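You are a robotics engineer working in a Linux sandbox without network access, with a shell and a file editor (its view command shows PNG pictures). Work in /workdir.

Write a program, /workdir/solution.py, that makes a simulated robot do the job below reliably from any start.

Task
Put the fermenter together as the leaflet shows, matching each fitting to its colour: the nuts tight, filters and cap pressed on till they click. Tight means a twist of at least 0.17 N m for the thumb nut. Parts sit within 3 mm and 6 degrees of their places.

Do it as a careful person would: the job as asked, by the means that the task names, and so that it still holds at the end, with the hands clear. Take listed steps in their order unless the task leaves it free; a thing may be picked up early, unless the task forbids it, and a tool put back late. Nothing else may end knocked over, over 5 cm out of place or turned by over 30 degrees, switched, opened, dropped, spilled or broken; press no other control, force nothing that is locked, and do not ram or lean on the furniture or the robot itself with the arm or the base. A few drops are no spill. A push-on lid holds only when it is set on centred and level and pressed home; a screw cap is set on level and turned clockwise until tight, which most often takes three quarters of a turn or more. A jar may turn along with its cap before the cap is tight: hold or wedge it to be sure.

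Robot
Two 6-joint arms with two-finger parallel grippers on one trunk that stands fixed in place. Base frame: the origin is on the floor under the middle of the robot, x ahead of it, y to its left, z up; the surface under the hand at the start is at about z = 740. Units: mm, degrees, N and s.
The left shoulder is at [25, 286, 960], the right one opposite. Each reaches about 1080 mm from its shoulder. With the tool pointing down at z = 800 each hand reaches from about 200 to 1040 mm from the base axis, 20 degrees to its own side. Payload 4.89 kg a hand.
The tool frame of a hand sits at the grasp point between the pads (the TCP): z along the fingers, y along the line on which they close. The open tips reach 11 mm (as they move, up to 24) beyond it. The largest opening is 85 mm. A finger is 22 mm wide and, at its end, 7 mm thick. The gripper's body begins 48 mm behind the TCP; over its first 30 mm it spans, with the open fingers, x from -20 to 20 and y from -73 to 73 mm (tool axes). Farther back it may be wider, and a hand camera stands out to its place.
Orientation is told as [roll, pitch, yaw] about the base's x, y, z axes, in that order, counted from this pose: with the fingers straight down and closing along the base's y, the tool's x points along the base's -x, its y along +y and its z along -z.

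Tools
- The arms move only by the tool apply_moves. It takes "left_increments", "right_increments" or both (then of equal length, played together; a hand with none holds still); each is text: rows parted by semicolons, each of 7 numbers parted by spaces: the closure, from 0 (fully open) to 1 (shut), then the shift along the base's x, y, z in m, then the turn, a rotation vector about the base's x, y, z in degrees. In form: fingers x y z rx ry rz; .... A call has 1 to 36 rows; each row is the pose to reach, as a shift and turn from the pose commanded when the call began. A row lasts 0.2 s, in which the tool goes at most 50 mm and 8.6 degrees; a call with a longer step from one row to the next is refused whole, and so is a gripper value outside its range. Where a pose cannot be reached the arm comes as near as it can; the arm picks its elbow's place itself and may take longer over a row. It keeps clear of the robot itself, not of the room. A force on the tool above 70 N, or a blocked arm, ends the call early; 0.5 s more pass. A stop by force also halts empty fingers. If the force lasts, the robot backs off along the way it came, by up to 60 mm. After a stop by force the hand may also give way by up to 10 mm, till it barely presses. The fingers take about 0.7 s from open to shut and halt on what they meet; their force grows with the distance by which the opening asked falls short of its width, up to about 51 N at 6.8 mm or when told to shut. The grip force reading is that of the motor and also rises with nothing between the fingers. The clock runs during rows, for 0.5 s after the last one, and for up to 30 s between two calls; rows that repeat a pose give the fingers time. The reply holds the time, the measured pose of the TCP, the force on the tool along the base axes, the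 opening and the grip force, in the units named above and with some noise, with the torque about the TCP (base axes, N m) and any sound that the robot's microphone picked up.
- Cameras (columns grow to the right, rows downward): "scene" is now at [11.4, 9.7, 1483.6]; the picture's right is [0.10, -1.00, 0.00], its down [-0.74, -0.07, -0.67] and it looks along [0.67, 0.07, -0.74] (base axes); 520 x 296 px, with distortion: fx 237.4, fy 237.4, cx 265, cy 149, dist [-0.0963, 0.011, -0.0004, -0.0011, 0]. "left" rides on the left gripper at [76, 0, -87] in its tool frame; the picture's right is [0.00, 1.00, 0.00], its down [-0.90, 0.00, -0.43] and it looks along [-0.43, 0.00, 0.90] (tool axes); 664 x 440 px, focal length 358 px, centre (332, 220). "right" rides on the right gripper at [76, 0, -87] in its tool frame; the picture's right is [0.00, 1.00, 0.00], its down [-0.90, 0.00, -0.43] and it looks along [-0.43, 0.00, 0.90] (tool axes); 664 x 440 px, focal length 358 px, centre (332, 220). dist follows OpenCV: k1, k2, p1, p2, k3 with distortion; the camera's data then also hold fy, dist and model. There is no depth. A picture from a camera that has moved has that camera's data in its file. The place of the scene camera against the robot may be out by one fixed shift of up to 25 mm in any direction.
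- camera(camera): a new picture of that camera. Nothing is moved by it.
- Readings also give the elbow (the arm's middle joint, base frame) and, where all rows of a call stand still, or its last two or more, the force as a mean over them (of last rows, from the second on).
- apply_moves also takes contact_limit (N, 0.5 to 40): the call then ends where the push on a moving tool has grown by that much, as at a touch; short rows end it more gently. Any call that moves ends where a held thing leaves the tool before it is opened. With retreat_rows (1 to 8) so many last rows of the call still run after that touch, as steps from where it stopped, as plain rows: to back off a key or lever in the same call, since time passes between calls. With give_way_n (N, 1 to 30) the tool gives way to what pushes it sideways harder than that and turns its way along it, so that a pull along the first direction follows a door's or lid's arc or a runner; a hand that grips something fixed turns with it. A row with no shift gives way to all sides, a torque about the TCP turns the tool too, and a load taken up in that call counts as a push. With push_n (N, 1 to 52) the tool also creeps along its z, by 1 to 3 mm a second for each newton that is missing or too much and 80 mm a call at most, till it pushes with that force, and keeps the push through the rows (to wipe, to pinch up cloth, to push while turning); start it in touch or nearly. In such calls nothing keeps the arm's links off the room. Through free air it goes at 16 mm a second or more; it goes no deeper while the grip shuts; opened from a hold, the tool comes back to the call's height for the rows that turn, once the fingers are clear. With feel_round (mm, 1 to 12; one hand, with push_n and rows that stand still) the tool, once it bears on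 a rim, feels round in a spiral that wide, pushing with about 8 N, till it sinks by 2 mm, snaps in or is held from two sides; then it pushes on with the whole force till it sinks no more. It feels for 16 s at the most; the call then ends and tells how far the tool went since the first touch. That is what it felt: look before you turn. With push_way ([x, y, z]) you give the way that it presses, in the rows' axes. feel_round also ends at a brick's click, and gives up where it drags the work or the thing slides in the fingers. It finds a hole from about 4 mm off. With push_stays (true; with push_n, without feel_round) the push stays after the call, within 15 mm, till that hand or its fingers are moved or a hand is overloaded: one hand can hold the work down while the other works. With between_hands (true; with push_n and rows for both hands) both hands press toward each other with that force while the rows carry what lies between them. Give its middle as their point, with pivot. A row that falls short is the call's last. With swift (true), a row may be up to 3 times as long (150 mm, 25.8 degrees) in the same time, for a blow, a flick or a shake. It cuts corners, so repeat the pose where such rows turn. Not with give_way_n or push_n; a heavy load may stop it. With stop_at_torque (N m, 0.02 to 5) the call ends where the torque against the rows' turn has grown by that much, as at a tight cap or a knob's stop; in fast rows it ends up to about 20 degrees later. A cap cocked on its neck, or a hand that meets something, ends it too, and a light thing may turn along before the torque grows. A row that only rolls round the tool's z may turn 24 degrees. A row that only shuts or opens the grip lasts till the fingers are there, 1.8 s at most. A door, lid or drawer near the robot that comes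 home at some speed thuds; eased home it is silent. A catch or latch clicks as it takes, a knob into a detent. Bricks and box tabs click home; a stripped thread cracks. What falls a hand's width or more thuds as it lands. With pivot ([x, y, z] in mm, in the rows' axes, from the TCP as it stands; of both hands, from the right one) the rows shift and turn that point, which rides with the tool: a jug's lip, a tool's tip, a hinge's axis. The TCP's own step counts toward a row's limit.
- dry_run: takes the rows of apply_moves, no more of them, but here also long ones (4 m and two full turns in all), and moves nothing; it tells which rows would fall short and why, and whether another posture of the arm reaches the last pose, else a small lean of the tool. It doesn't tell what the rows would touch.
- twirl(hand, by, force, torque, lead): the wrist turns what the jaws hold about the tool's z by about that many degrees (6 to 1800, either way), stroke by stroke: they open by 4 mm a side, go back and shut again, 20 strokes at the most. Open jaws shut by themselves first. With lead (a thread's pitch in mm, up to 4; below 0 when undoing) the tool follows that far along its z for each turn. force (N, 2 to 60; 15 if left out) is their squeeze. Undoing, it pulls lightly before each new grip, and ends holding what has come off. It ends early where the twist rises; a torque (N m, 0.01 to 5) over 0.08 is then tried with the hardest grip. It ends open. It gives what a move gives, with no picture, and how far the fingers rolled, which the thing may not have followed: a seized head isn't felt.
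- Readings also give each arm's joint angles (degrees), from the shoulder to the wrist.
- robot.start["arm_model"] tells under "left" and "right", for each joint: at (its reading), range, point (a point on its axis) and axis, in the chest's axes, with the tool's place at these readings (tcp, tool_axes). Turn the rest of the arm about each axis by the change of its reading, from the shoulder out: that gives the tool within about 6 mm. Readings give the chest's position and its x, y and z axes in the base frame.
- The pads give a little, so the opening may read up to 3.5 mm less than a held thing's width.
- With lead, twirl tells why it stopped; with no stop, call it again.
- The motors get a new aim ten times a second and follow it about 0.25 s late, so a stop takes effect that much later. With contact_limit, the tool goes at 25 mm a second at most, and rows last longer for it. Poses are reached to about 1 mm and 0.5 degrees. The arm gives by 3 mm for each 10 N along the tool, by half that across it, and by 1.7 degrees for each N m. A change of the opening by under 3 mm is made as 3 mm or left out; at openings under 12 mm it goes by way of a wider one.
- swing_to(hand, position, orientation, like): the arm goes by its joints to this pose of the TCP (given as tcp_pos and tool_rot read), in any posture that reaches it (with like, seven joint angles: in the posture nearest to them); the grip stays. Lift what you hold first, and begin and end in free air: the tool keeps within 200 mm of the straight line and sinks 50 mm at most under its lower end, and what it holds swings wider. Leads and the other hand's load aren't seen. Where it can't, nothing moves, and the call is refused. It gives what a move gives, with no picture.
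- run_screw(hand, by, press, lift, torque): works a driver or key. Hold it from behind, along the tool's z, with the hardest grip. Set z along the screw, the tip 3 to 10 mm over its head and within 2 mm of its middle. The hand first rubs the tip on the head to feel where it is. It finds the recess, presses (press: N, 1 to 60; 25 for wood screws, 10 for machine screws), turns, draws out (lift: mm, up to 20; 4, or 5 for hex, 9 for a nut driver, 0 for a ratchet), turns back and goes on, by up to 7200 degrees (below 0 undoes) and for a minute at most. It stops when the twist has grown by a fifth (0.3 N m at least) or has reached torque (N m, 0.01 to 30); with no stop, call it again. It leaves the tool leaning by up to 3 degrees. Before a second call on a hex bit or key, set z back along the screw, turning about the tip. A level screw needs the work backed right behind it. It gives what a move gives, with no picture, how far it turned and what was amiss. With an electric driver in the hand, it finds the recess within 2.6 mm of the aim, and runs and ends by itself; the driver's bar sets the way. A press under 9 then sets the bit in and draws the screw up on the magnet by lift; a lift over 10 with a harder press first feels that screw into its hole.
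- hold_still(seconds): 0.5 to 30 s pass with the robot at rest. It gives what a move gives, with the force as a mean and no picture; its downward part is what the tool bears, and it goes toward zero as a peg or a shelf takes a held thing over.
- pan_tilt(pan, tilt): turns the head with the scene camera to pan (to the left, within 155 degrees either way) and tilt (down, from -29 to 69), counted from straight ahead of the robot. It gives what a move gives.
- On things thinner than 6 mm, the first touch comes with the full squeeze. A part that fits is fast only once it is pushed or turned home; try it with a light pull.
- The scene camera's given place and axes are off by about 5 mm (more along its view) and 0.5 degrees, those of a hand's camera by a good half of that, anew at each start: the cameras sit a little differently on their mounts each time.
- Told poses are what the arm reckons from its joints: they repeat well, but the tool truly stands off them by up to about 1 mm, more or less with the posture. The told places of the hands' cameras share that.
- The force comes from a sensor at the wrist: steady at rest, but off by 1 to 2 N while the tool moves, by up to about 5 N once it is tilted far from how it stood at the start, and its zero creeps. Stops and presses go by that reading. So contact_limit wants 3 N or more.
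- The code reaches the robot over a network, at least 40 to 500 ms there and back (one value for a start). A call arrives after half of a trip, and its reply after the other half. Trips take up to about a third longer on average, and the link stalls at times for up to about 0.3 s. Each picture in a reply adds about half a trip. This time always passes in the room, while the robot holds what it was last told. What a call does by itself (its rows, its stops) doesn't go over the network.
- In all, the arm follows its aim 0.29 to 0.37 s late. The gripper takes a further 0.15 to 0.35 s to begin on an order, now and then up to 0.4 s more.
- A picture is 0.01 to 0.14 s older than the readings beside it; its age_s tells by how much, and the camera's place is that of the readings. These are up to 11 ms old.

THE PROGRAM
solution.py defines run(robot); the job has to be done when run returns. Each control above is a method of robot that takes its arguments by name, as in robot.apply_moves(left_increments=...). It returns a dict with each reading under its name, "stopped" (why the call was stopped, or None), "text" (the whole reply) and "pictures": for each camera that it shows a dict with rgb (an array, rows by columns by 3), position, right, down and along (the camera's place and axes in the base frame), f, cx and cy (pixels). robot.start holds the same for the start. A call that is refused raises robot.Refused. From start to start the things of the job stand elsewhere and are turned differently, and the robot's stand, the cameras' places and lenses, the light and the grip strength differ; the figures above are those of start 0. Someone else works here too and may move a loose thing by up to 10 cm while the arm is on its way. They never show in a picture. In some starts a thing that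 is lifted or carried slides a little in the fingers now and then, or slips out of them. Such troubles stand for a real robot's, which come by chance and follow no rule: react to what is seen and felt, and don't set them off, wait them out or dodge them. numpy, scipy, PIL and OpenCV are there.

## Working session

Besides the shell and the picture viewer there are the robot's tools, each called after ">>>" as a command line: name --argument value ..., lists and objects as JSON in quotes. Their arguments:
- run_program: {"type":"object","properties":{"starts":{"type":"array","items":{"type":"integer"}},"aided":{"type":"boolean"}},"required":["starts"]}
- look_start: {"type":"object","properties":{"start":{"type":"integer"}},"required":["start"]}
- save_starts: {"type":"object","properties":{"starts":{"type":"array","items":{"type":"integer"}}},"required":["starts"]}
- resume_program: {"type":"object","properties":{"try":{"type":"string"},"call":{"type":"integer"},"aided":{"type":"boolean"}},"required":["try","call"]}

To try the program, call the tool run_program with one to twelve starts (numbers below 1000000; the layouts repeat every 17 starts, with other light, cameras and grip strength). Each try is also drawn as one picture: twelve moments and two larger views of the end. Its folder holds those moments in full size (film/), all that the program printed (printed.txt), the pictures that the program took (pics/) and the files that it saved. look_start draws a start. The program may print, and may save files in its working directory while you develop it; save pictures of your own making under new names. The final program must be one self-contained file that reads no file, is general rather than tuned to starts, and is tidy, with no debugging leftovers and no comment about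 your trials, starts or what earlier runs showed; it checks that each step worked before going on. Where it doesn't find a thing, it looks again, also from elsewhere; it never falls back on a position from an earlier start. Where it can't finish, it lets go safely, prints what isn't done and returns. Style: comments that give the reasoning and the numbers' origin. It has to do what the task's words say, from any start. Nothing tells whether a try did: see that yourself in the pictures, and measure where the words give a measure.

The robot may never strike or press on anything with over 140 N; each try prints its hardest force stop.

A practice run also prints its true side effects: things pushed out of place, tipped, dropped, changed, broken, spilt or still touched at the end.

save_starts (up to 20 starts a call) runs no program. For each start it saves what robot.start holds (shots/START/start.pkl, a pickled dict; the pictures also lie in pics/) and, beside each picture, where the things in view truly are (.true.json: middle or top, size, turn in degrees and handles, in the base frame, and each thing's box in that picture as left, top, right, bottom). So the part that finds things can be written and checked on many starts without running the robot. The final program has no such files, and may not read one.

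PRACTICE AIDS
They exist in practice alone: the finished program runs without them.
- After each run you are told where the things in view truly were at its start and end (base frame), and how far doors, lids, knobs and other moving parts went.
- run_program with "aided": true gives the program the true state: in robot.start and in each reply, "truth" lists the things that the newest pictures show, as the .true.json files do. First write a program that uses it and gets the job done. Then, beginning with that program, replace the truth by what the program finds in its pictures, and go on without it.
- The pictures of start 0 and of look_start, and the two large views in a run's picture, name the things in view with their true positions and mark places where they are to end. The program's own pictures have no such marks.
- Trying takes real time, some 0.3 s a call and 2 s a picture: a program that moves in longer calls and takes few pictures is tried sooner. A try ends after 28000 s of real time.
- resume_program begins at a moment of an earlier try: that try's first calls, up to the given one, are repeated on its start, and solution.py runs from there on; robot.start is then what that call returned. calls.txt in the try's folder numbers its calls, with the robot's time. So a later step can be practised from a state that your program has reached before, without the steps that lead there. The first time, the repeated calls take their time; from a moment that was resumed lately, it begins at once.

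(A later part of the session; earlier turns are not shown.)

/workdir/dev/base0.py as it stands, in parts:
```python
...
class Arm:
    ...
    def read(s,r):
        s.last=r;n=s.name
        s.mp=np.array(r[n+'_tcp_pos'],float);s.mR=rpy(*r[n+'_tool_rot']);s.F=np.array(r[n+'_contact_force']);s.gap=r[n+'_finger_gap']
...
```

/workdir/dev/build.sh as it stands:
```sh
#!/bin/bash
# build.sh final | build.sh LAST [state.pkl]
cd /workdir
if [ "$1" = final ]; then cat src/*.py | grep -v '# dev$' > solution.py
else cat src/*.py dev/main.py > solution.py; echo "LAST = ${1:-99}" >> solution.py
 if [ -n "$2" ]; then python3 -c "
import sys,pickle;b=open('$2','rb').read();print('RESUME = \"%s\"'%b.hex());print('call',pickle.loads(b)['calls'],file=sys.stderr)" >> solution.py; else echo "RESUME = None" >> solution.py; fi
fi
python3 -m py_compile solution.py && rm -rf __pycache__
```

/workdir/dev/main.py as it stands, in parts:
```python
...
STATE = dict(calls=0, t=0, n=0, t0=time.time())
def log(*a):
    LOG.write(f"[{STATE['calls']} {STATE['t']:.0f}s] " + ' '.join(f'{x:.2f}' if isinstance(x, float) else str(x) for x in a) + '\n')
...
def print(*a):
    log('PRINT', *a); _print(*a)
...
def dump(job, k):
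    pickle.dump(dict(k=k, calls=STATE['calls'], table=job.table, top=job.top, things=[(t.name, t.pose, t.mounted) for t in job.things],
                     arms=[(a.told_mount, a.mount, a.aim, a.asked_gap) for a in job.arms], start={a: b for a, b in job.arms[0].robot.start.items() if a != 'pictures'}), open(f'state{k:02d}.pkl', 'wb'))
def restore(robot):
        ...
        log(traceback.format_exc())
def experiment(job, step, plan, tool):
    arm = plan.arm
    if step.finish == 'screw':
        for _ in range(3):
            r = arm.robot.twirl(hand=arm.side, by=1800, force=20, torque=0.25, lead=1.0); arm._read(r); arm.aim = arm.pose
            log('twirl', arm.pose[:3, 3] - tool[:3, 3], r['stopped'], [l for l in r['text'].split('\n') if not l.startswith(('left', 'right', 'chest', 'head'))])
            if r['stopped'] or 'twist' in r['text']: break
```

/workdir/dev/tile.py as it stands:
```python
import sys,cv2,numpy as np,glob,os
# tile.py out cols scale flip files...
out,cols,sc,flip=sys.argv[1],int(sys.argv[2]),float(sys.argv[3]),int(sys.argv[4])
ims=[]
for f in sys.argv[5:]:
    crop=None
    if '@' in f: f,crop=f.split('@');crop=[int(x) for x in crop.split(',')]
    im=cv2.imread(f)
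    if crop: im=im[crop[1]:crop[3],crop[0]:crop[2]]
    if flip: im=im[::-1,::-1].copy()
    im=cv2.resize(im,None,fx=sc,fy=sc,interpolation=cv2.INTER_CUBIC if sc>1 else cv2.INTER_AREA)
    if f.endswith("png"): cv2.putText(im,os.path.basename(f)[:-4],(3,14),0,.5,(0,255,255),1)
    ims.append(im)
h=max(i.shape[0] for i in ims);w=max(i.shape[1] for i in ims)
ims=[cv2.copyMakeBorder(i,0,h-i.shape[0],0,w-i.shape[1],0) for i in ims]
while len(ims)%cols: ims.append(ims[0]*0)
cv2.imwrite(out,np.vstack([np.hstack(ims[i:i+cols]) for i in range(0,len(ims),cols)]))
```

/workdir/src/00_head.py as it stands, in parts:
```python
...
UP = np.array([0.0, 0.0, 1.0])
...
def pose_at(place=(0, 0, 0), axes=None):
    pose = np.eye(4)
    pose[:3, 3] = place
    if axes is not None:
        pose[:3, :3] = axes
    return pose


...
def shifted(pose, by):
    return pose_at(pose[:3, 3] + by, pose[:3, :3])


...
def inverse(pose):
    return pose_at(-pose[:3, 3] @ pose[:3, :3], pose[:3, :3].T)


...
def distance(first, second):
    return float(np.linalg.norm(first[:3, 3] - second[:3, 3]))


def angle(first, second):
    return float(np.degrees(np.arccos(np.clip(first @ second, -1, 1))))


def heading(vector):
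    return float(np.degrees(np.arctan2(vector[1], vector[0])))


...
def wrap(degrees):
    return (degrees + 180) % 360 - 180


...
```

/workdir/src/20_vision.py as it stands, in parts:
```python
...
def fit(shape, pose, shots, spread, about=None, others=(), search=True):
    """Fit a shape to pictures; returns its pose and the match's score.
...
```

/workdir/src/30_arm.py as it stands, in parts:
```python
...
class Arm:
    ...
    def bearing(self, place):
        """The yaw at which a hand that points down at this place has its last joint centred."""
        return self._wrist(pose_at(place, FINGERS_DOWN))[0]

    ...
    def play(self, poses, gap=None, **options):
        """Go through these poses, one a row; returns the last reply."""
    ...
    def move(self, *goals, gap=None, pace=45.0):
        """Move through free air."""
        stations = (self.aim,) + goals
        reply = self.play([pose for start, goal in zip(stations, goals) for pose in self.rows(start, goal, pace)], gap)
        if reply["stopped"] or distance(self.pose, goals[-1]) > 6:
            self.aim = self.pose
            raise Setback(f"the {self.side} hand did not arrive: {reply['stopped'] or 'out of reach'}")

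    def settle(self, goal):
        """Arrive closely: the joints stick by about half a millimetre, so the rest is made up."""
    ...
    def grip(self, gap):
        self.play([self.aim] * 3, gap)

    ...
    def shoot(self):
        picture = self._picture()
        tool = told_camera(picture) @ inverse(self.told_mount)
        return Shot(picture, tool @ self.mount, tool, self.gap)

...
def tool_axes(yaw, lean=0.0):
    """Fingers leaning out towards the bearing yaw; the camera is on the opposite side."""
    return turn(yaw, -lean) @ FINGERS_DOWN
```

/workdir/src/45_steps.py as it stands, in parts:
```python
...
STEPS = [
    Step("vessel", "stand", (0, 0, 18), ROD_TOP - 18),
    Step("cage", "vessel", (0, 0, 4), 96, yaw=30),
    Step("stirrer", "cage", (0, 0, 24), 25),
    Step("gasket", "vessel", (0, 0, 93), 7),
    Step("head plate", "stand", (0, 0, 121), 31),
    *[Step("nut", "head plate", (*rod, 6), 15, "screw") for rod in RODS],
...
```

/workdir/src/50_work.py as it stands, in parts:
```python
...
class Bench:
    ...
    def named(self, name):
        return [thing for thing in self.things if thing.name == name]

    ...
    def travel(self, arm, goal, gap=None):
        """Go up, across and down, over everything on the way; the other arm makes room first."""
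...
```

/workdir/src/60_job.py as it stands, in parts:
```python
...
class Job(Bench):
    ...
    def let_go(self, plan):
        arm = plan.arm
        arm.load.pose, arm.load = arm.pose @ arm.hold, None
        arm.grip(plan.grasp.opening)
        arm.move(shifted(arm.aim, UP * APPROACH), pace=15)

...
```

>>> run_program --starts '[1,12]' --aided true

```text
start 1: the program ran to its end; ended at 535 s after 188 calls; force stops 0; side effects: none; picture: runs/009_start1/film.png
truly, at the start (base frame, mm): fermenter stand middle [724.0, 47.0, 817.0], turned -101.0 degrees; glass vessel middle [752.0, 214.0, 795.0], turned -102.0 degrees; baffle cage middle [930.0, 315.0, 790.0], turned -6.0 degrees; stirrer middle [509.0, 152.0, 763.0], turned 113.0 degrees; gasket middle [582.0, 276.0, 750.0], turned 138.0 degrees; head plate middle [716.0, 458.0, 761.0], turned 103.0 degrees; exhaust cooler middle [736.0, -95.0, 876.0], turned -93.0 degrees; acidity probe middle [734.0, -139.0, 836.0], turned -93.0 degrees; sampling pipe middle [732.0, -183.0, 837.0], turned -93.0 degrees; temperature probe middle [730.0, -227.0, 835.0], turned -93.0 degrees; oxygen probe middle [728.0, -270.0, 836.0], turned -93.0 degrees; air pipe middle [725.0, -314.0, 827.0], turned -93.0 degrees; stirrer motor middle [461.0, -446.0, 788.0], turned -171.0 degrees; thumb nut middle [608.0, -252.0, 755.0], turned 31.0 degrees; thumb nut middle [532.0, -131.0, 755.0], turned 144.0 degrees; thumb nut middle [461.0, -148.0, 755.0], turned 52.0 degrees
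truly, at the end (base frame, mm): fermenter stand middle [724.0, 47.0, 817.0], turned -101.0 degrees; glass vessel middle [723.0, 47.0, 814.0], turned -104.0 degrees; baffle cage middle [724.0, 47.0, 814.0], turned -9.0 degrees; stirrer middle [725.0, 46.0, 844.0], turned 75.0 degrees; head plate middle [722.0, 45.0, 891.0], turned -101.0 degrees; exhaust cooler middle [736.0, -95.0, 876.0], turned -93.0 degrees; acidity probe middle [734.0, -139.0, 836.0], turned -93.0 degrees; sampling pipe middle [732.0, -183.0, 837.0], turned -93.0 degrees; temperature probe middle [730.0, -227.0, 835.0], turned -93.0 degrees; oxygen probe middle [728.0, -270.0, 836.0], turned -93.0 degrees; air pipe middle [725.0, -314.0, 827.0], turned -93.0 degrees; stirrer motor middle [461.0, -446.0, 788.0], turned -171.0 degrees; thumb nut middle [754.0, -19.0, 881.0], turned -145.0 degrees; thumb nut middle [532.0, -131.0, 755.0], turned 144.0 degrees; thumb nut middle [461.0, -148.0, 755.0], turned 52.0 degrees; thumb nut middle [548.0, -23.0, 755.0], turned -103.0 degrees

start 12: the program ran to its end; ended at 505 s after 185 calls; force stops 0; side effects: none; picture: runs/009_start12/film.png
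truly, at the start (base frame, mm): fermenter stand middle [617.0, 190.0, 808.0], turned -87.0 degrees; glass vessel middle [615.0, 376.0, 787.0], turned -179.0 degrees; baffle cage middle [674.0, 593.0, 782.0], turned 82.0 degrees; stirrer middle [501.0, -155.0, 755.0], turned -27.0 degrees; gasket middle [439.0, 242.0, 742.0], turned 174.0 degrees; head plate middle [496.0, 634.0, 753.0], turned 60.0 degrees; exhaust cooler middle [764.0, 5.0, 868.0], turned -88.0 degrees; acidity probe middle [766.0, -39.0, 828.0], turned -88.0 degrees; sampling pipe middle [767.0, -83.0, 829.0], turned -88.0 degrees; temperature probe middle [769.0, -127.0, 827.0], turned -88.0 degrees; oxygen probe middle [770.0, -171.0, 828.0], turned -88.0 degrees; air pipe middle [772.0, -215.0, 819.0], turned -88.0 degrees; stirrer motor middle [521.0, -51.0, 780.0], turned 159.0 degrees; thumb nut middle [476.0, 113.0, 746.0], turned 99.0 degrees; thumb nut middle [548.0, -272.0, 746.0], turned 103.0 degrees; thumb nut middle [611.0, -109.0, 746.0], turned -171.0 degrees
truly, at the end (base frame, mm): fermenter stand middle [617.0, 190.0, 808.0], turned -87.0 degrees; glass vessel middle [618.0, 190.0, 806.0], turned -176.0 degrees; baffle cage middle [618.0, 190.0, 806.0], turned -4.0 degrees; stirrer middle [618.0, 190.0, 836.0], turned -140.0 degrees; head plate middle [615.0, 188.0, 883.0], turned -87.0 degrees; exhaust cooler middle [764.0, 5.0, 868.0], turned -88.0 degrees; acidity probe middle [766.0, -39.0, 828.0], turned -88.0 degrees; sampling pipe middle [767.0, -83.0, 829.0], turned -88.0 degrees; temperature probe middle [769.0, -127.0, 827.0], turned -88.0 degrees; oxygen probe middle [770.0, -171.0, 828.0], turned -88.0 degrees; air pipe middle [772.0, -215.0, 819.0], turned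 -88.0 degrees; stirrer motor middle [521.0, -51.0, 780.0], turned 159.0 degrees; thumb nut middle [476.0, 113.0, 746.0], turned 99.0 degrees; thumb nut middle [548.0, -272.0, 746.0], turned 103.0 degrees; thumb nut middle [611.0, -109.0, 746.0], turned -171.0 degrees; thumb nut middle [662.0, 134.0, 873.0], turned 143.0 degrees
```

```bash
cd /workdir/runs/009_start1 && sed -n '/step 1 /,$p' log.txt | cut -c1-600; grep -E 'lowered|seated|twirl|hold' ../009_start12/log.txt | cut -c1-400; python3 ../../dev/tile.py ../../v/a.png 5 1 0 $(ls o*.jpg | tail -n 20)
```

```text
[61 136s] === step 1 cage real 128
[61 136s] plan cage [929.4 315.  790.4] left cost 2.6 open 22 | yaw -34 lean 0 slack 38 | yaw -31 lean 0 slack 151 [722.4  48.6 768.1]
[64 142s]   refit cage 0.76 [ 0.2  0.2 -0.1] [ 0.   0.  -2.5]
[67 145s]   refit cage 0.72 [ 0.2 -0.3 -0. ] [0.  0.  0.2]
[73 153s]   gripped 15.20 15 [ 0.5 -0.4  0.5]
[77 160s]   hold 0.71 0.70 [0.  0.  0.3] [ 0.1 -0.5 -0.8] 15.20 [-0.  -0.6 -1.4]
[77 160s]   refit vessel 0.57 [ 1.1 -1.   0. ] [0. 0. 0.]
[82 169s]   lowered [-0.  -0.5  0.6] [-0.1  0.4  1.9]
[87 176s]   refit cage 0.58 [0.1 0.2 0.4] [ 0.1 -0.1 -4.2]
[87 176s]   seated [ 0.2 -0.4  1. ] 0.23
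[87 176s] === step 2 stirrer real 159
[87 176s] plan stirrer [509.4 152.9 762.9] left cost 5.0 open 19 | yaw 23 lean -60 slack 174 | yaw -15 lean 30 slack 266 [723.7  47.2 793.1]
[90 182s]   refit stirrer 0.65 [-0.5 -0.9  0.9] [-0.2  0.5  0.2]
[93 186s]   refit stirrer 0.66 [0.7 0.5 0.6] [-0.2  0.4 -0. ]
[98 193s]   gripped 8.20 8 [ 0.3 -2.5 -0.4]
[102 202s]   hold 0.67 0.66 [-0.1 -0.   0.1] [ 0.1 -0.5  0.3] 8.20 [-0.1 -0.1 -0.7]
[102 202s]   refit cage 0.57 [-0.4  0.1  0. ] [ 0.   0.  -0.7]
[105 207s]   lowered [ 1.  -0.3 -1.6] [-0.7  0.   1.4]
[110 215s]   refit stirrer 0.57 [-0.2  1.2  0.3] [ 0.5  0.7 -0. ]
[110 215s]   seated [ 1.1  1.2 -1.3] 1.25
[110 215s] === step 3 gasket real 185
[110 215s] plan gasket [581.6 276.3 750.4] left cost 1.0 open 25.2 | yaw -10 lean 0 slack 374 | yaw -31 lean 0 slack 139 [723.5  47.7 857.1]
[113 220s]   refit gasket 0.86 [ 0.4 -0.1 -0.4] [0. 0. 0.]
[116 224s]   refit gasket 0.76 [ 0.4  0.2 -0.1] [0. 0. 0.]
[120 230s]   gripped 12.90 14.20 [-0.1 -0.6  0.5]
[124 236s]   hold 0.69 0.69 [-0.4  0.8 -0.2] [-0.6 -0.1  0.4] 12.90 [-0.3 -0.6 -0.3]
[124 236s]   refit vessel 0.70 [-0.3 -0.4  0.2] [0. 0. 0.]
[129 242s]   lowered [ 0.2  0.3 -0.5] [-0.3 -0.6  1.4]
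[134 249s]   refit gasket 0.91 [-0.9 -0.2  0.3] [-0.2 -1.4  0. ]
[134 249s]   seated [-0.5 -0.1 -0.4] 1.18
[134 249s] === step 4 head plate real 210
[134 249s] plan head plate [712.4 457.5 761.4] left cost 1.0 open 37 | yaw 103 lean 0 slack 265 | yaw -101 lean 0 slack 132 [723.9  47.3 866.2]
[138 256s]   refit head plate 0.88 [ 0.6 -0.1  0.1] [ 0.   0.  -0.1]
[141 260s]   refit head plate 0.86 [-0.1  0.3  0. ] [ 0.  0. -0.]
[144 265s]   gripped 26.10 26 [-0.3 -0.2  0.6]
[149 276s]   hold 0.72 0.72 [ 0.4  0.1 -0.1] [ 0.1 -0.1  0.3] 26.10 [-0.3 -0.3 -3.1]
[149 276s]   refit stand 0.62 [ 0.6 -0.1  0.1] [0.  0.  0.1]
[154 283s]   lowered [0.1 0.2 0.9] [ 0.3 -0.4  1.2]
[159 292s]   refit head plate 0.86 [-0.8  0.3  0.7] [0.2 0.  0.1]
[159 292s]   seated [-0.2 -0.8  1.6] 0.03
[159 292s] === step 5 nut real 246
[159 292s] plan nut [ 608.5 -251.8  754.2] left cost 1.0 open 35 | yaw -40 lean 0 slack 50 | yaw -20 lean 0 slack 76 [753.8 -17.9 873.9]
[162 299s]   refit nut 0.80 [ 0.  -0.4 -0.6] [0. 0. 0.]
[165 302s]   refit nut 0.87 [ 0.5 -0.1 -0.6] [0. 0. 0.]
[171 310s]   gripped 23.80 24 [-0.2 -0.5  0.5]
[175 317s]   hold 0.80 0.83 [-1.  -0.1  1.4] [-0.   0.1  0. ] 23.80 [ 0.5  0.2 -0.2]
[175 317s]   refit head plate 0.82 [ 0.3 -0.4 -0.2] [0. 0. 0.]
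[180 323s]   lowered [-0.3  0.7 11.1] [-0.6 -0.8 -0.3]
[181 390s] twirl [ 0.5 -0.7  9.4] None ['time_s: 390.2', 'fingers rolled: 1050.0', 'strokes: 7']
[182 455s] twirl [ 0.4 -0.7  7.2] None ['time_s: 455.3', 'fingers rolled: 900.0', 'strokes: 6']
[183 528s] twirl [ 0.6 -0.8  6.3] the twist at the wrist rose to the torque asked for ['time_s: 528.4', 'fingers rolled: 756.0', 'strokes: 7', 'stopped: the twist at the wrist rose to the torque asked for']
[188 535s]   refit nut 0.63 [-2.   1.1 -2.1] [-0.7 -0.1 -0. ]
[188 535s]   seated [ 0.4 -1.7  4.1] 0.72
[188 535s] END
[31 43s] sighted holder 0.84 [545.2  47.  751.4]
[34 76s]   refit holder 0.77 [-0.5 -0.6  0.4] [0. 0. 0.]
[51 107s]   hold 0.68 0.68 [-0.  -0.2  0.4] [2. 0. 0.] 7.20 [-0.   0.1 -3.3]
[53 114s]   lowered [0.6 0.1 0.6] [ 0.2 -0.1  1.7]
[58 120s]   seated [-0.2 -2.2  1. ] 1.16
[72 142s]   hold 0.65 0.66 [ 0.3 -0.  -0. ] [-0.3 -0.2  0.4] 14.80 [-0.3 -0.7 -1.4]
[77 151s]   lowered [ 1.2 -0.9  1.3] [0.4 0.1 2.3]
[82 157s]   seated [-1.1  0.5  1.5] 0.90
[100 187s]   hold 0.00 0.00 [0. 0. 0.] [0. 0. 0.] 8.10 [-0.1 -2.9 -2.3]
[105 193s]   lowered [-0.1 -0.1 -3.7] [ 0.1 -0.2  2.2]
[110 202s]   seated [-1.5 -0.7 -3.2] 1.77
[125 223s]   hold 0.68 0.69 [-0.1  0.6 -0.8] [-0.3 -0.1  0.1] 12.00 [-0.3 -0.2 -0.3]
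[130 229s]   lowered [ 0.3 -0.   0.1] [-0.5  0.3  2.1]
[135 235s]   seated [ 0.6 -0.2 -0.5] 1.64
[152 264s]   hold 0.72 0.72 [-0.3 -0.   0.1] [-0.2 -0.5 -0.5] 25.60 [ 0.1 -0.5 -2.8]
[157 271s]   lowered [0.1 0.4 1.1] [ 0.6 -0.2  0.7]
[162 278s]   seated [-0.2 -0.4  1.8] 0.09
[175 300s]   hold 0.87 0.87 [-0.9  0.   0.7] [ 0.1 -0.5  0. ] 23.70 [ 0.  -1.2 -0.9]
[177 304s]   lowered [ 1.5 -0.8  3.3] [ 4.8 -2.2 -0.1]
[178 368s] twirl [ 1.1 -0.5  0.1] None ['time_s: 367.9', 'fingers rolled: 1050.0', 'strokes: 7']
[179 430s] twirl [ 1.7  0.  -1.7] None ['time_s: 430.1', 'fingers rolled: 900.0', 'strokes: 6']
[180 499s] twirl [ 0.6 -0.7 -2.9] the twist at the wrist rose to the torque asked for ['time_s: 498.8', 'fingers rolled: 561.0', 'strokes: 8', 'stopped: the twist at the wrist rose to the torque asked for']
[185 505s]   seated [ 1.2  1.7 -5. ] 0.93
```

View /workdir/v/a.png

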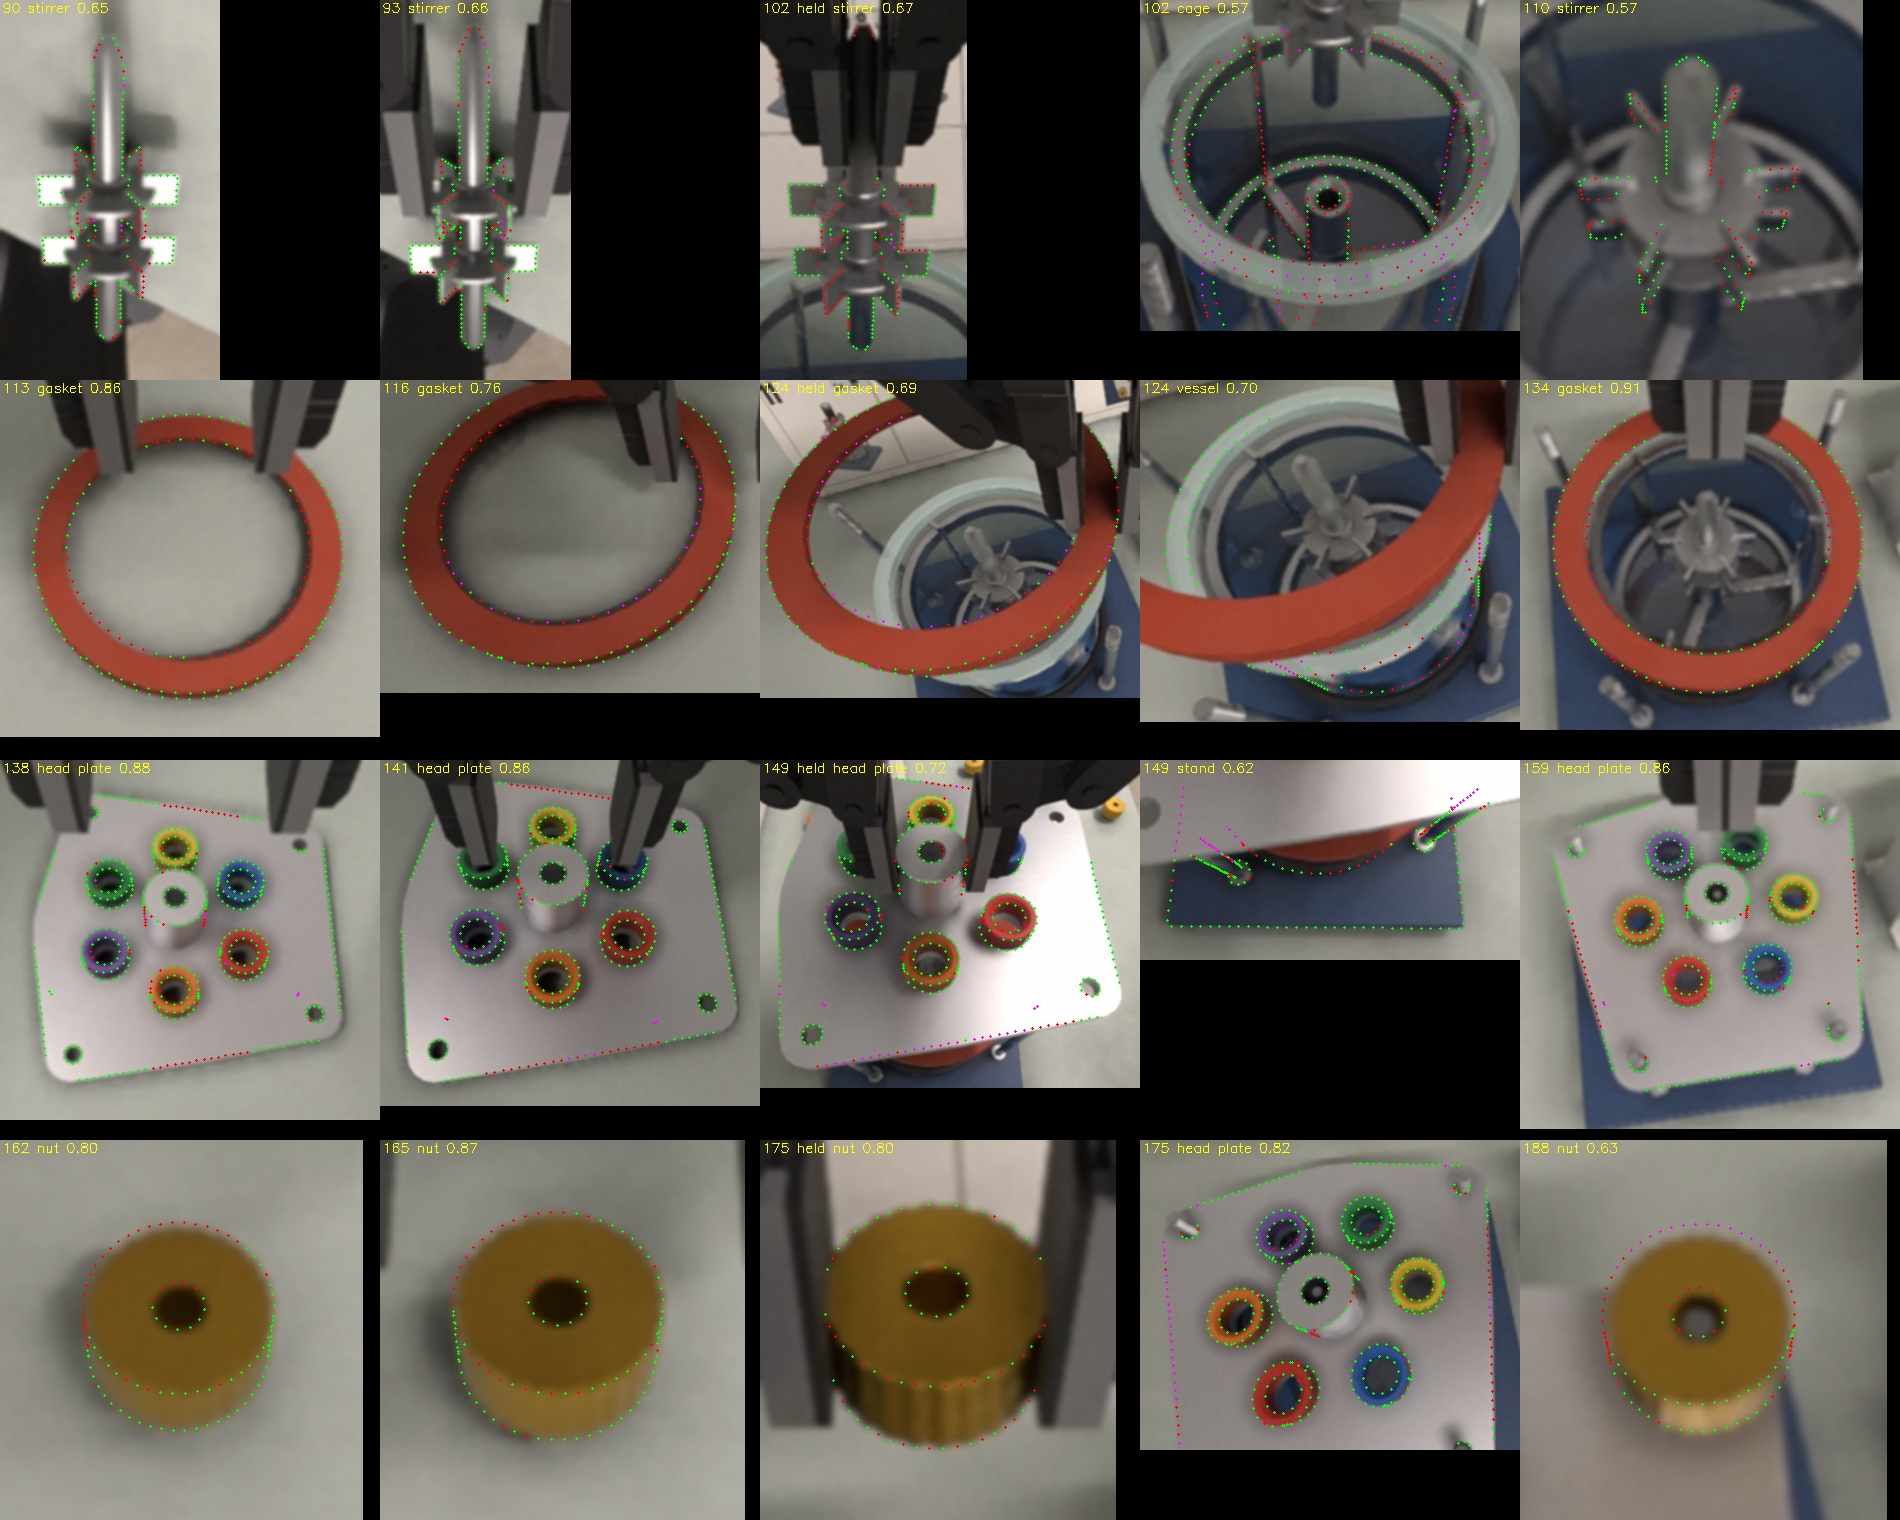

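```bash
cd /workdir/runs/009_start1 && ls film; grep -A1 -E '^#(17[89]|18[0-4]) ' raw.txt | cut -c1-620 | sed 's/| joint angles[^|]*//'; grep -A1 -E '^#(177) ' ../009_start12/raw.txt | cut -c1-720 | sed 's/| joint angles[^|]*//'; python3 -c "
import cv2
im=cv2.imread('film.png');print(im.shape);cv2.imwrite('/workdir/v/b.png',im[int(im.shape[0]*.55):])"; python3 ../../dev/tile.py ../../v/a.png 2 1 1 pics/188_left.png ../009_start12/pics/185_left.png ../009_start12/pics/100_*.png ../009_start12/pics/175_*.png
```

```text
00_0s.png
01_17s.png
02_37s.png
03_90s.png
04_113s.png
05_141s.png
06_169s.png
07_202s.png
08_238s.png
09_287s.png
10_390s.png
11_535s.png
#178 apply_moves {'left_increments': '1 rows ..1.00000 0.00031 0.00026 -0.00004 0.00000 0.00000 0.00000'}
time_s: 320.2 | tcp_pos: [753.7, -18.0, 925.3] | tool_rot: [-0.1, -0.1, -20.5] | contact_force: [-0.3, -0.2, -0.7] | ft_torque: [-0.01, -0.03, -0.02] | finger_gap: 23.8 | gripper_force: 41.8 
--
#179 apply_moves {'left_increments': '1 rows ..1.00000 -0.00033 0.00010 0.00004 0.00000 0.00000 0.00000'}
time_s: 321.1 | tcp_pos: [754.1, -17.3, 925.4] | tool_rot: [-0.1, -0.1, -20.5] | contact_force: [0.0, -0.1, -0.2] | ft_torque: [0.01, 0.01, -0.02] | finger_gap: 23.8 | gripper_force: 41.7 
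--
#180 apply_moves {'left_increments': '8 rows .. 1.00000 0.00000 0.00000 -0.03595 0.00000 0.00000 0.00000', 'contact_limit': 7}
time_s: 322.7 | tcp_pos: [753.0, -17.2, 915.4] | tool_rot: [-0.1, -0.1, -20.5] | contact_force: [-0.6, -0.9, -0.5] | ft_torque: [0.02, -0.09, -0.01] | finger_gap: 23.8 | gripper_force: 41.8 | stopped in row 5 (left hand): the force on the tool changed by as much as was asked; the commanded pose now lies on the row's line, as far along as the tool got STOP=stopped in row 5 (left hand): the force on the tool changed by as much as was asked; the commanded pose now lies on the row's line, as far along as the tool got ['stopped in row 5 (left hand)']
--
#181 twirl {'hand': 'left', 'by': 1800, 'force': 20, 'torque': 0.25, 'lead': 1.0}
time_s: 390.2 | tcp_pos: [753.8, -18.6, 913.7] | tool_rot: [0.0, -0.1, -170.1] | contact_force: [0.1, -0.3, 0.2] | mean force: [0.17, -0.27, 0.12] | ft_torque: [0.04, 0.01, -0.02] | finger_gap: 35.1 | gripper_force: 0.1 | fingers rolled: 1050.0 | strokes: 7 STOP=None ['fingers rolled', 'strokes']
--
#182 twirl {'hand': 'left', 'by': 1800, 'force': 20, 'torque': 0.25, 'lead': 1.0}
time_s: 455.3 | tcp_pos: [753.7, -18.6, 911.5] | tool_rot: [-0.1, -0.1, -169.9] | contact_force: [-0.2, -0.3, 0.4] | mean force: [-0.3, -0.34, 0.39] | ft_torque: [0.04, -0.03, -0.02] | finger_gap: 35.1 | gripper_force: 0.0 | fingers rolled: 900.0 | strokes: 6 STOP=None ['fingers rolled', 'strokes']
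--
#183 twirl {'hand': 'left', 'by': 1800, 'force': 20, 'torque': 0.25, 'lead': 1.0}
time_s: 528.4 | tcp_pos: [753.9, -18.7, 910.6] | tool_rot: [-0.2, 0.0, -39.5] | contact_force: [-0.4, -0.3, 0.1] | mean force: [-0.27, -0.52, 0.18] | ft_torque: [0.03, -0.03, -0.01] | finger_gap: 35.1 | gripper_force: 0.0 | fingers rolled: 756.0 | strokes: 7 | stopped: the twist at the wrist rose to the torque asked for STOP=the twist at the wrist rose to the torque asked for ['fingers rolled', 'strokes']
--
#184 apply_moves {'left_increments': '3 rows .. 0.58824 0.00000 0.00000 0.00000 0.00000 0.00000 0.00000'}
time_s: 529.8 | tcp_pos: [753.9, -18.7, 910.6] | tool_rot: [-0.2, 0.0, -39.5] | contact_force: [-0.5, -0.5, 0.1] | mean force: [-0.29, -0.5, 0.17] | ft_torque: [0.06, -0.05, -0.01] | finger_gap: 35.1 | gripper_force: 0.0 
#177 apply_moves {'left_increments': '8 rows .. 1.00000 0.00000 0.00000 -0.03600 0.00000 0.00000 0.00000', 'contact_limit': 7}
time_s: 303.8 | tcp_pos: [662.0, 133.4, 898.6] | tool_rot: [0.1, -0.1, -16.6] | contact_force: [4.8, -3.0, -0.2] | ft_torque: [0.06, -0.08, 0.03] | finger_gap: 23.1 | gripper_force: 43.5 | stopped in row 6 (left hand): the force on the tool changed by as much as was asked; the commanded pose now lies on the row's line, as far along as the tool got STOP=stopped in row 6 (left hand): the force on the tool changed by as much as was asked; the commanded pose now lies on the row's line, as far along as the tool got ['stopped in row 6 (left hand)']
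(1000, 1280, 3)[ WARN:0@0.008] global loadsave.cpp:275 findDecoder imread_('pics/188_left.png'): can't open/read file: check file path/integrity
Traceback (most recent call last):
  File "/workdir/runs/009_start1/../../dev/tile.py", line 10, in <module>
    if flip: im=im[::-1,::-1].copy()
                ~~^^^^^^^^^^^
TypeError: 'NoneType' object is not subscriptable
```

View /workdir/v/a.png

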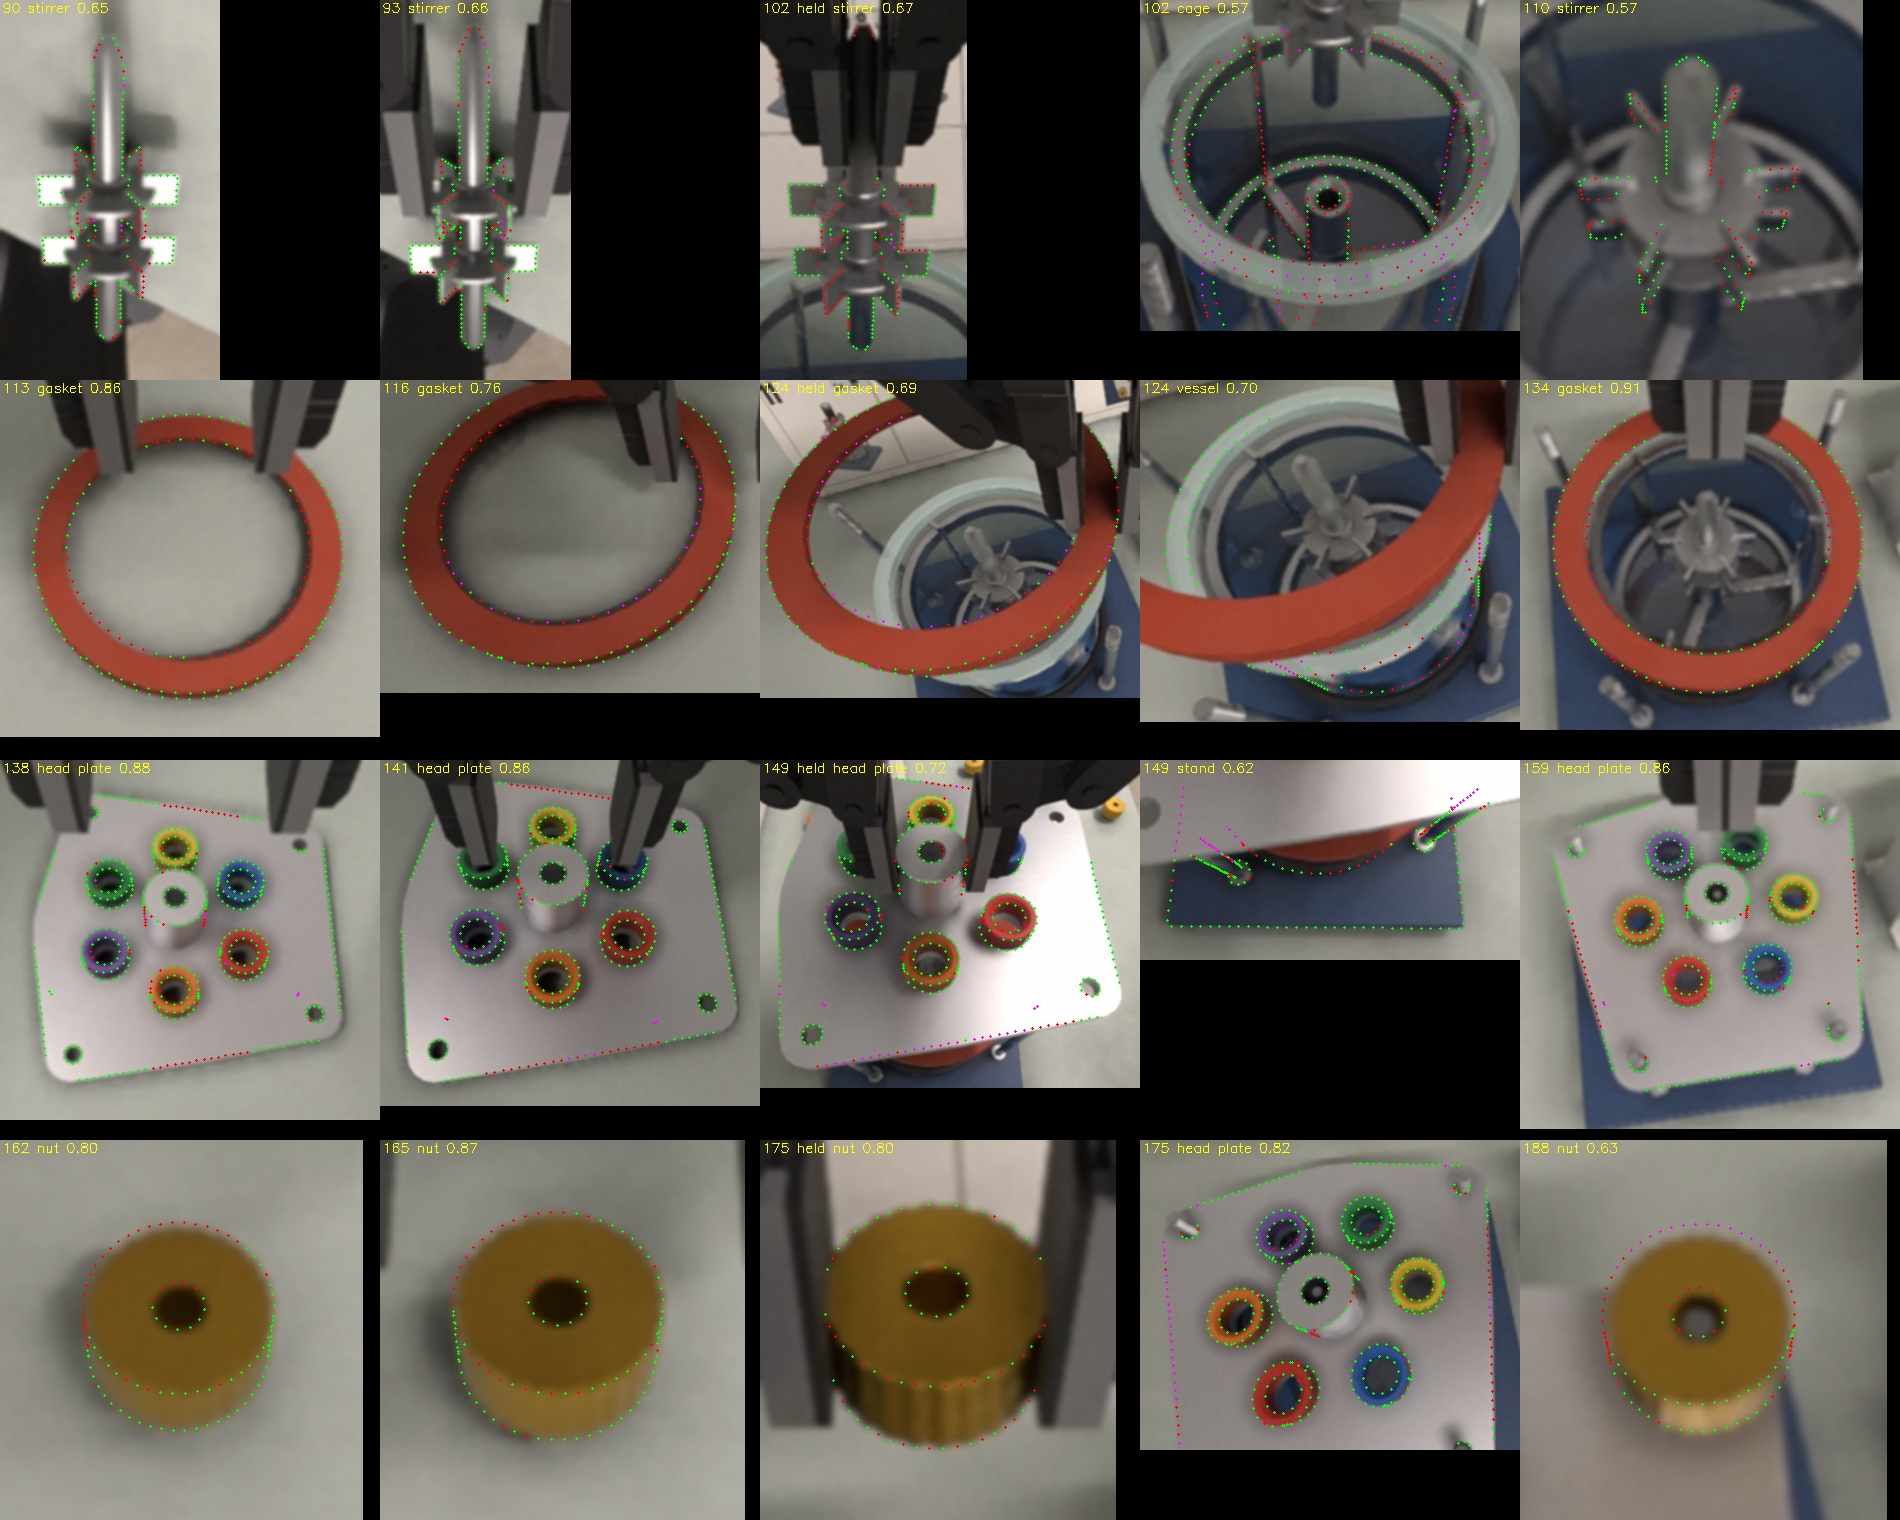

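```bash
cd /workdir && sed -i 's/^ims=\[\]/ims=[]\nif os.path.exists(out): os.remove(out)/' dev/tile.py; ls runs/009_start1/pics/*.png | xargs -n1 basename | tr '\n' ' '; echo; ls runs/009_start12/pics/*.png | xargs -n1 basename | tr '\n' ' '; python3 dev/tile.py v/a.png 2 0.8 1 $(ls runs/009_start1/pics/*.png | tail -1) $(ls runs/009_start12/pics/*.png | tail -1)
```

```text
000_left.png 000_right.png 000_scene.png 005_left.png 007_right.png 011_left.png 015_left.png 018_left.png 022_left.png 027_right.png 031_right.png 034_right.png 038_right.png 043_left.png 048_right.png 054_left.png 057_left.png 066_left.png 075_left.png 079_left.png 082_left.png 094_left.png 105_left.png 109_left.png 112_left.png 123_left.png 132_left.png 135_left.png 138_left.png 147_left.png 158_left.png 163_left.png 166_left.png 175_left.png 186_left.png 189_left.png 193_left.png 203_left.png 220_left.png 
000_left.png 000_right.png 000_scene.png 005_left.png 007_right.png 011_left.png 014_left.png 018_left.png 021_left.png 026_right.png 030_right.png 033_right.png 037_right.png 041_right.png 046_left.png 050_left.png 062_left.png 070_left.png 074_left.png 077_left.png 087_left.png 098_left.png 103_right.png 106_right.png 119_right.png 130_right.png 134_right.png 137_right.png 147_right.png 158_right.png 163_left.png 166_left.png 177_left.png 188_left.png 191_left.png 194_left.png 202_left.png 215_left.png 
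```

View /workdir/v/a.png

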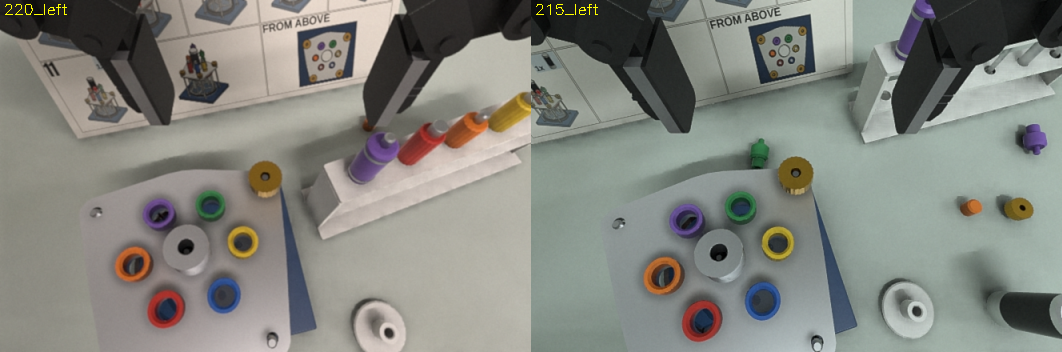

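```bash
cd /workdir
python3 - <<'E'
p='dev/main.py';s=open(p).read()
s=s.replace("""if name == 'camera': STATE['pic'] = f"{STATE['calls']:03d}_{k['camera']}.png\"""","""if name == 'camera': STATE['pic'] = f"p{STATE['calls']:04d}.png"; cv2.imwrite(STATE['pic'], np.asarray(r['pictures'][k['camera']]['rgb'])[:, :, ::-1]); STATE['f'] = r['pictures'][k['camera']]['f']""")
a=s.index('def experiment')
s=s[:a]+'''def extra(r): return [l for l in r['text'].split('\\n') if not l.startswith(('left', 'right', 'chest', 'head', 'time'))]
def experiment(job, step, plan, tool):
    arm = plan.arm; thing = arm.load
    def at(yaw, dz=0): return pose_at(arm.aim[:3, 3] + UP * dz, tool_axes(arm.bearing(arm.aim[:3, 3]) + yaw))
    if step.finish == 'screw':
        if arm.pose[2, 3] - tool[2, 3] > 7:
            r = arm.play([arm.aim] * 3, push_n=6, feel_round=3); log('feel', arm.pose[:3, 3] - tool[:3, 3], arm.force, extra(r)); arm.aim = arm.pose
        thing.pose = arm.pose @ arm.hold
        for n in range(9):
            arm.grip(35)
            y = wrap(heading(-arm.aim[:3, 0]) - arm.bearing(arm.aim[:3, 3]))
            arm.play([at(a) for a in np.linspace(y, 150, 15)[1:]])
            shot = arm.shoot(); plate = job.named('head plate')[0]
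            pp, _ = fit(plate.kind.shape, plate.pose, [shot], (1, 1, 1, 1, 1, .5))
            seat = pp @ pose_at(step.seat); guess = shifted(seat, UP * (thing.pose[2, 3] - seat[2, 3]))
            thing.pose, sc = fit(thing.kind.shape, guess, [shot], (.2, .2, 3, 0, 0, 0))
            h = thing.pose[2, 3] - seat[2, 3]; log('nut height', h, thing.pose[2, 3] - job.table, sc, 'plate', pp[2, 3] - job.table, angle(pp[:3, 2], UP))
            if h < 1.0: break
            arm.grip(20); f0 = arm.force
            r = arm.play([at(150 - a, -a / 360) for a in np.linspace(0, 300, 15)[1:]], stop_at_torque=0.15)
            log('stroke', f0, arm.force, arm.torque * 10, arm.gap, extra(r))
        thing.arm = arm
        if step is STEPS[8]:
            job.let_go(plan); thing.mounted = True
            for st in STEPS[5:9] * 2:
                seat = job.named('head plate')[0].pose @ pose_at(st.seat)
                nut = min(job.named('nut'), key=lambda t: distance(t.pose, seat)); arm = nut.arm
                p = seat[:3, 3] + UP * 29.5; g = pose_at(p, tool_axes(arm.bearing(p) + 150))
                job.travel(arm, shifted(g, UP * 25), 35); arm.settle(g); done = False
                for n in range(5):
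                    arm.grip(0); ts = []
                    for a in range(130, -151, -20):
                        r = arm.play([at(a)] * 2); ts.append(arm.torque[2] * 10)
                        if extra(r): log(extra(r))
                        if abs(arm.torque[2]) > 0.3: done = True; break
                    log('torques', np.array(ts), arm.force)
                    arm.grip(35)
                    if done: break
                    arm.play([at(a, -0.8) for a in np.linspace(-150, 150, 15)[1:]])
                arm.move(shifted(arm.aim, UP * 30))
                plate = job.named('head plate')[0]; pp, _ = fit(plate.kind.shape, plate.pose, [arm.shoot()], (1, 1, 1, 1, 1, .5)); log('plate', pp[2, 3] - job.table, angle(pp[:3, 2], UP))
            plan.arm = arm; arm.load = thing; arm.hold = inverse(arm.pose) @ seat
    if step.finish == 'click':
        for lim in (12, 20, 30, 40):
            r = arm.play([shifted(arm.aim, -UP * k * 2) for k in range(1, 13)], contact_limit=lim)
            log('press', lim, arm.pose[:3, 3] - tool[:3, 3], arm.force, extra(r)[:3], [k for k in r if 'sound' in k])
            if 'click' in r['text']: break
'''
open(p,'w').write(s)
E
sed -i 's/Step("head plate", "stand", (0, 0, 121), 31)/Step("head plate", "stand", (0, 0, 122), 30)/; s/"cage", (0, 0, 24), 25/"cage", (0, 0, 22), 27/; s/"vessel", (0, 0, 4), 96/"vessel", (0, 0, 5), 95/' src/45_steps.py; dev/build.sh
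```

```text
(no output)
```

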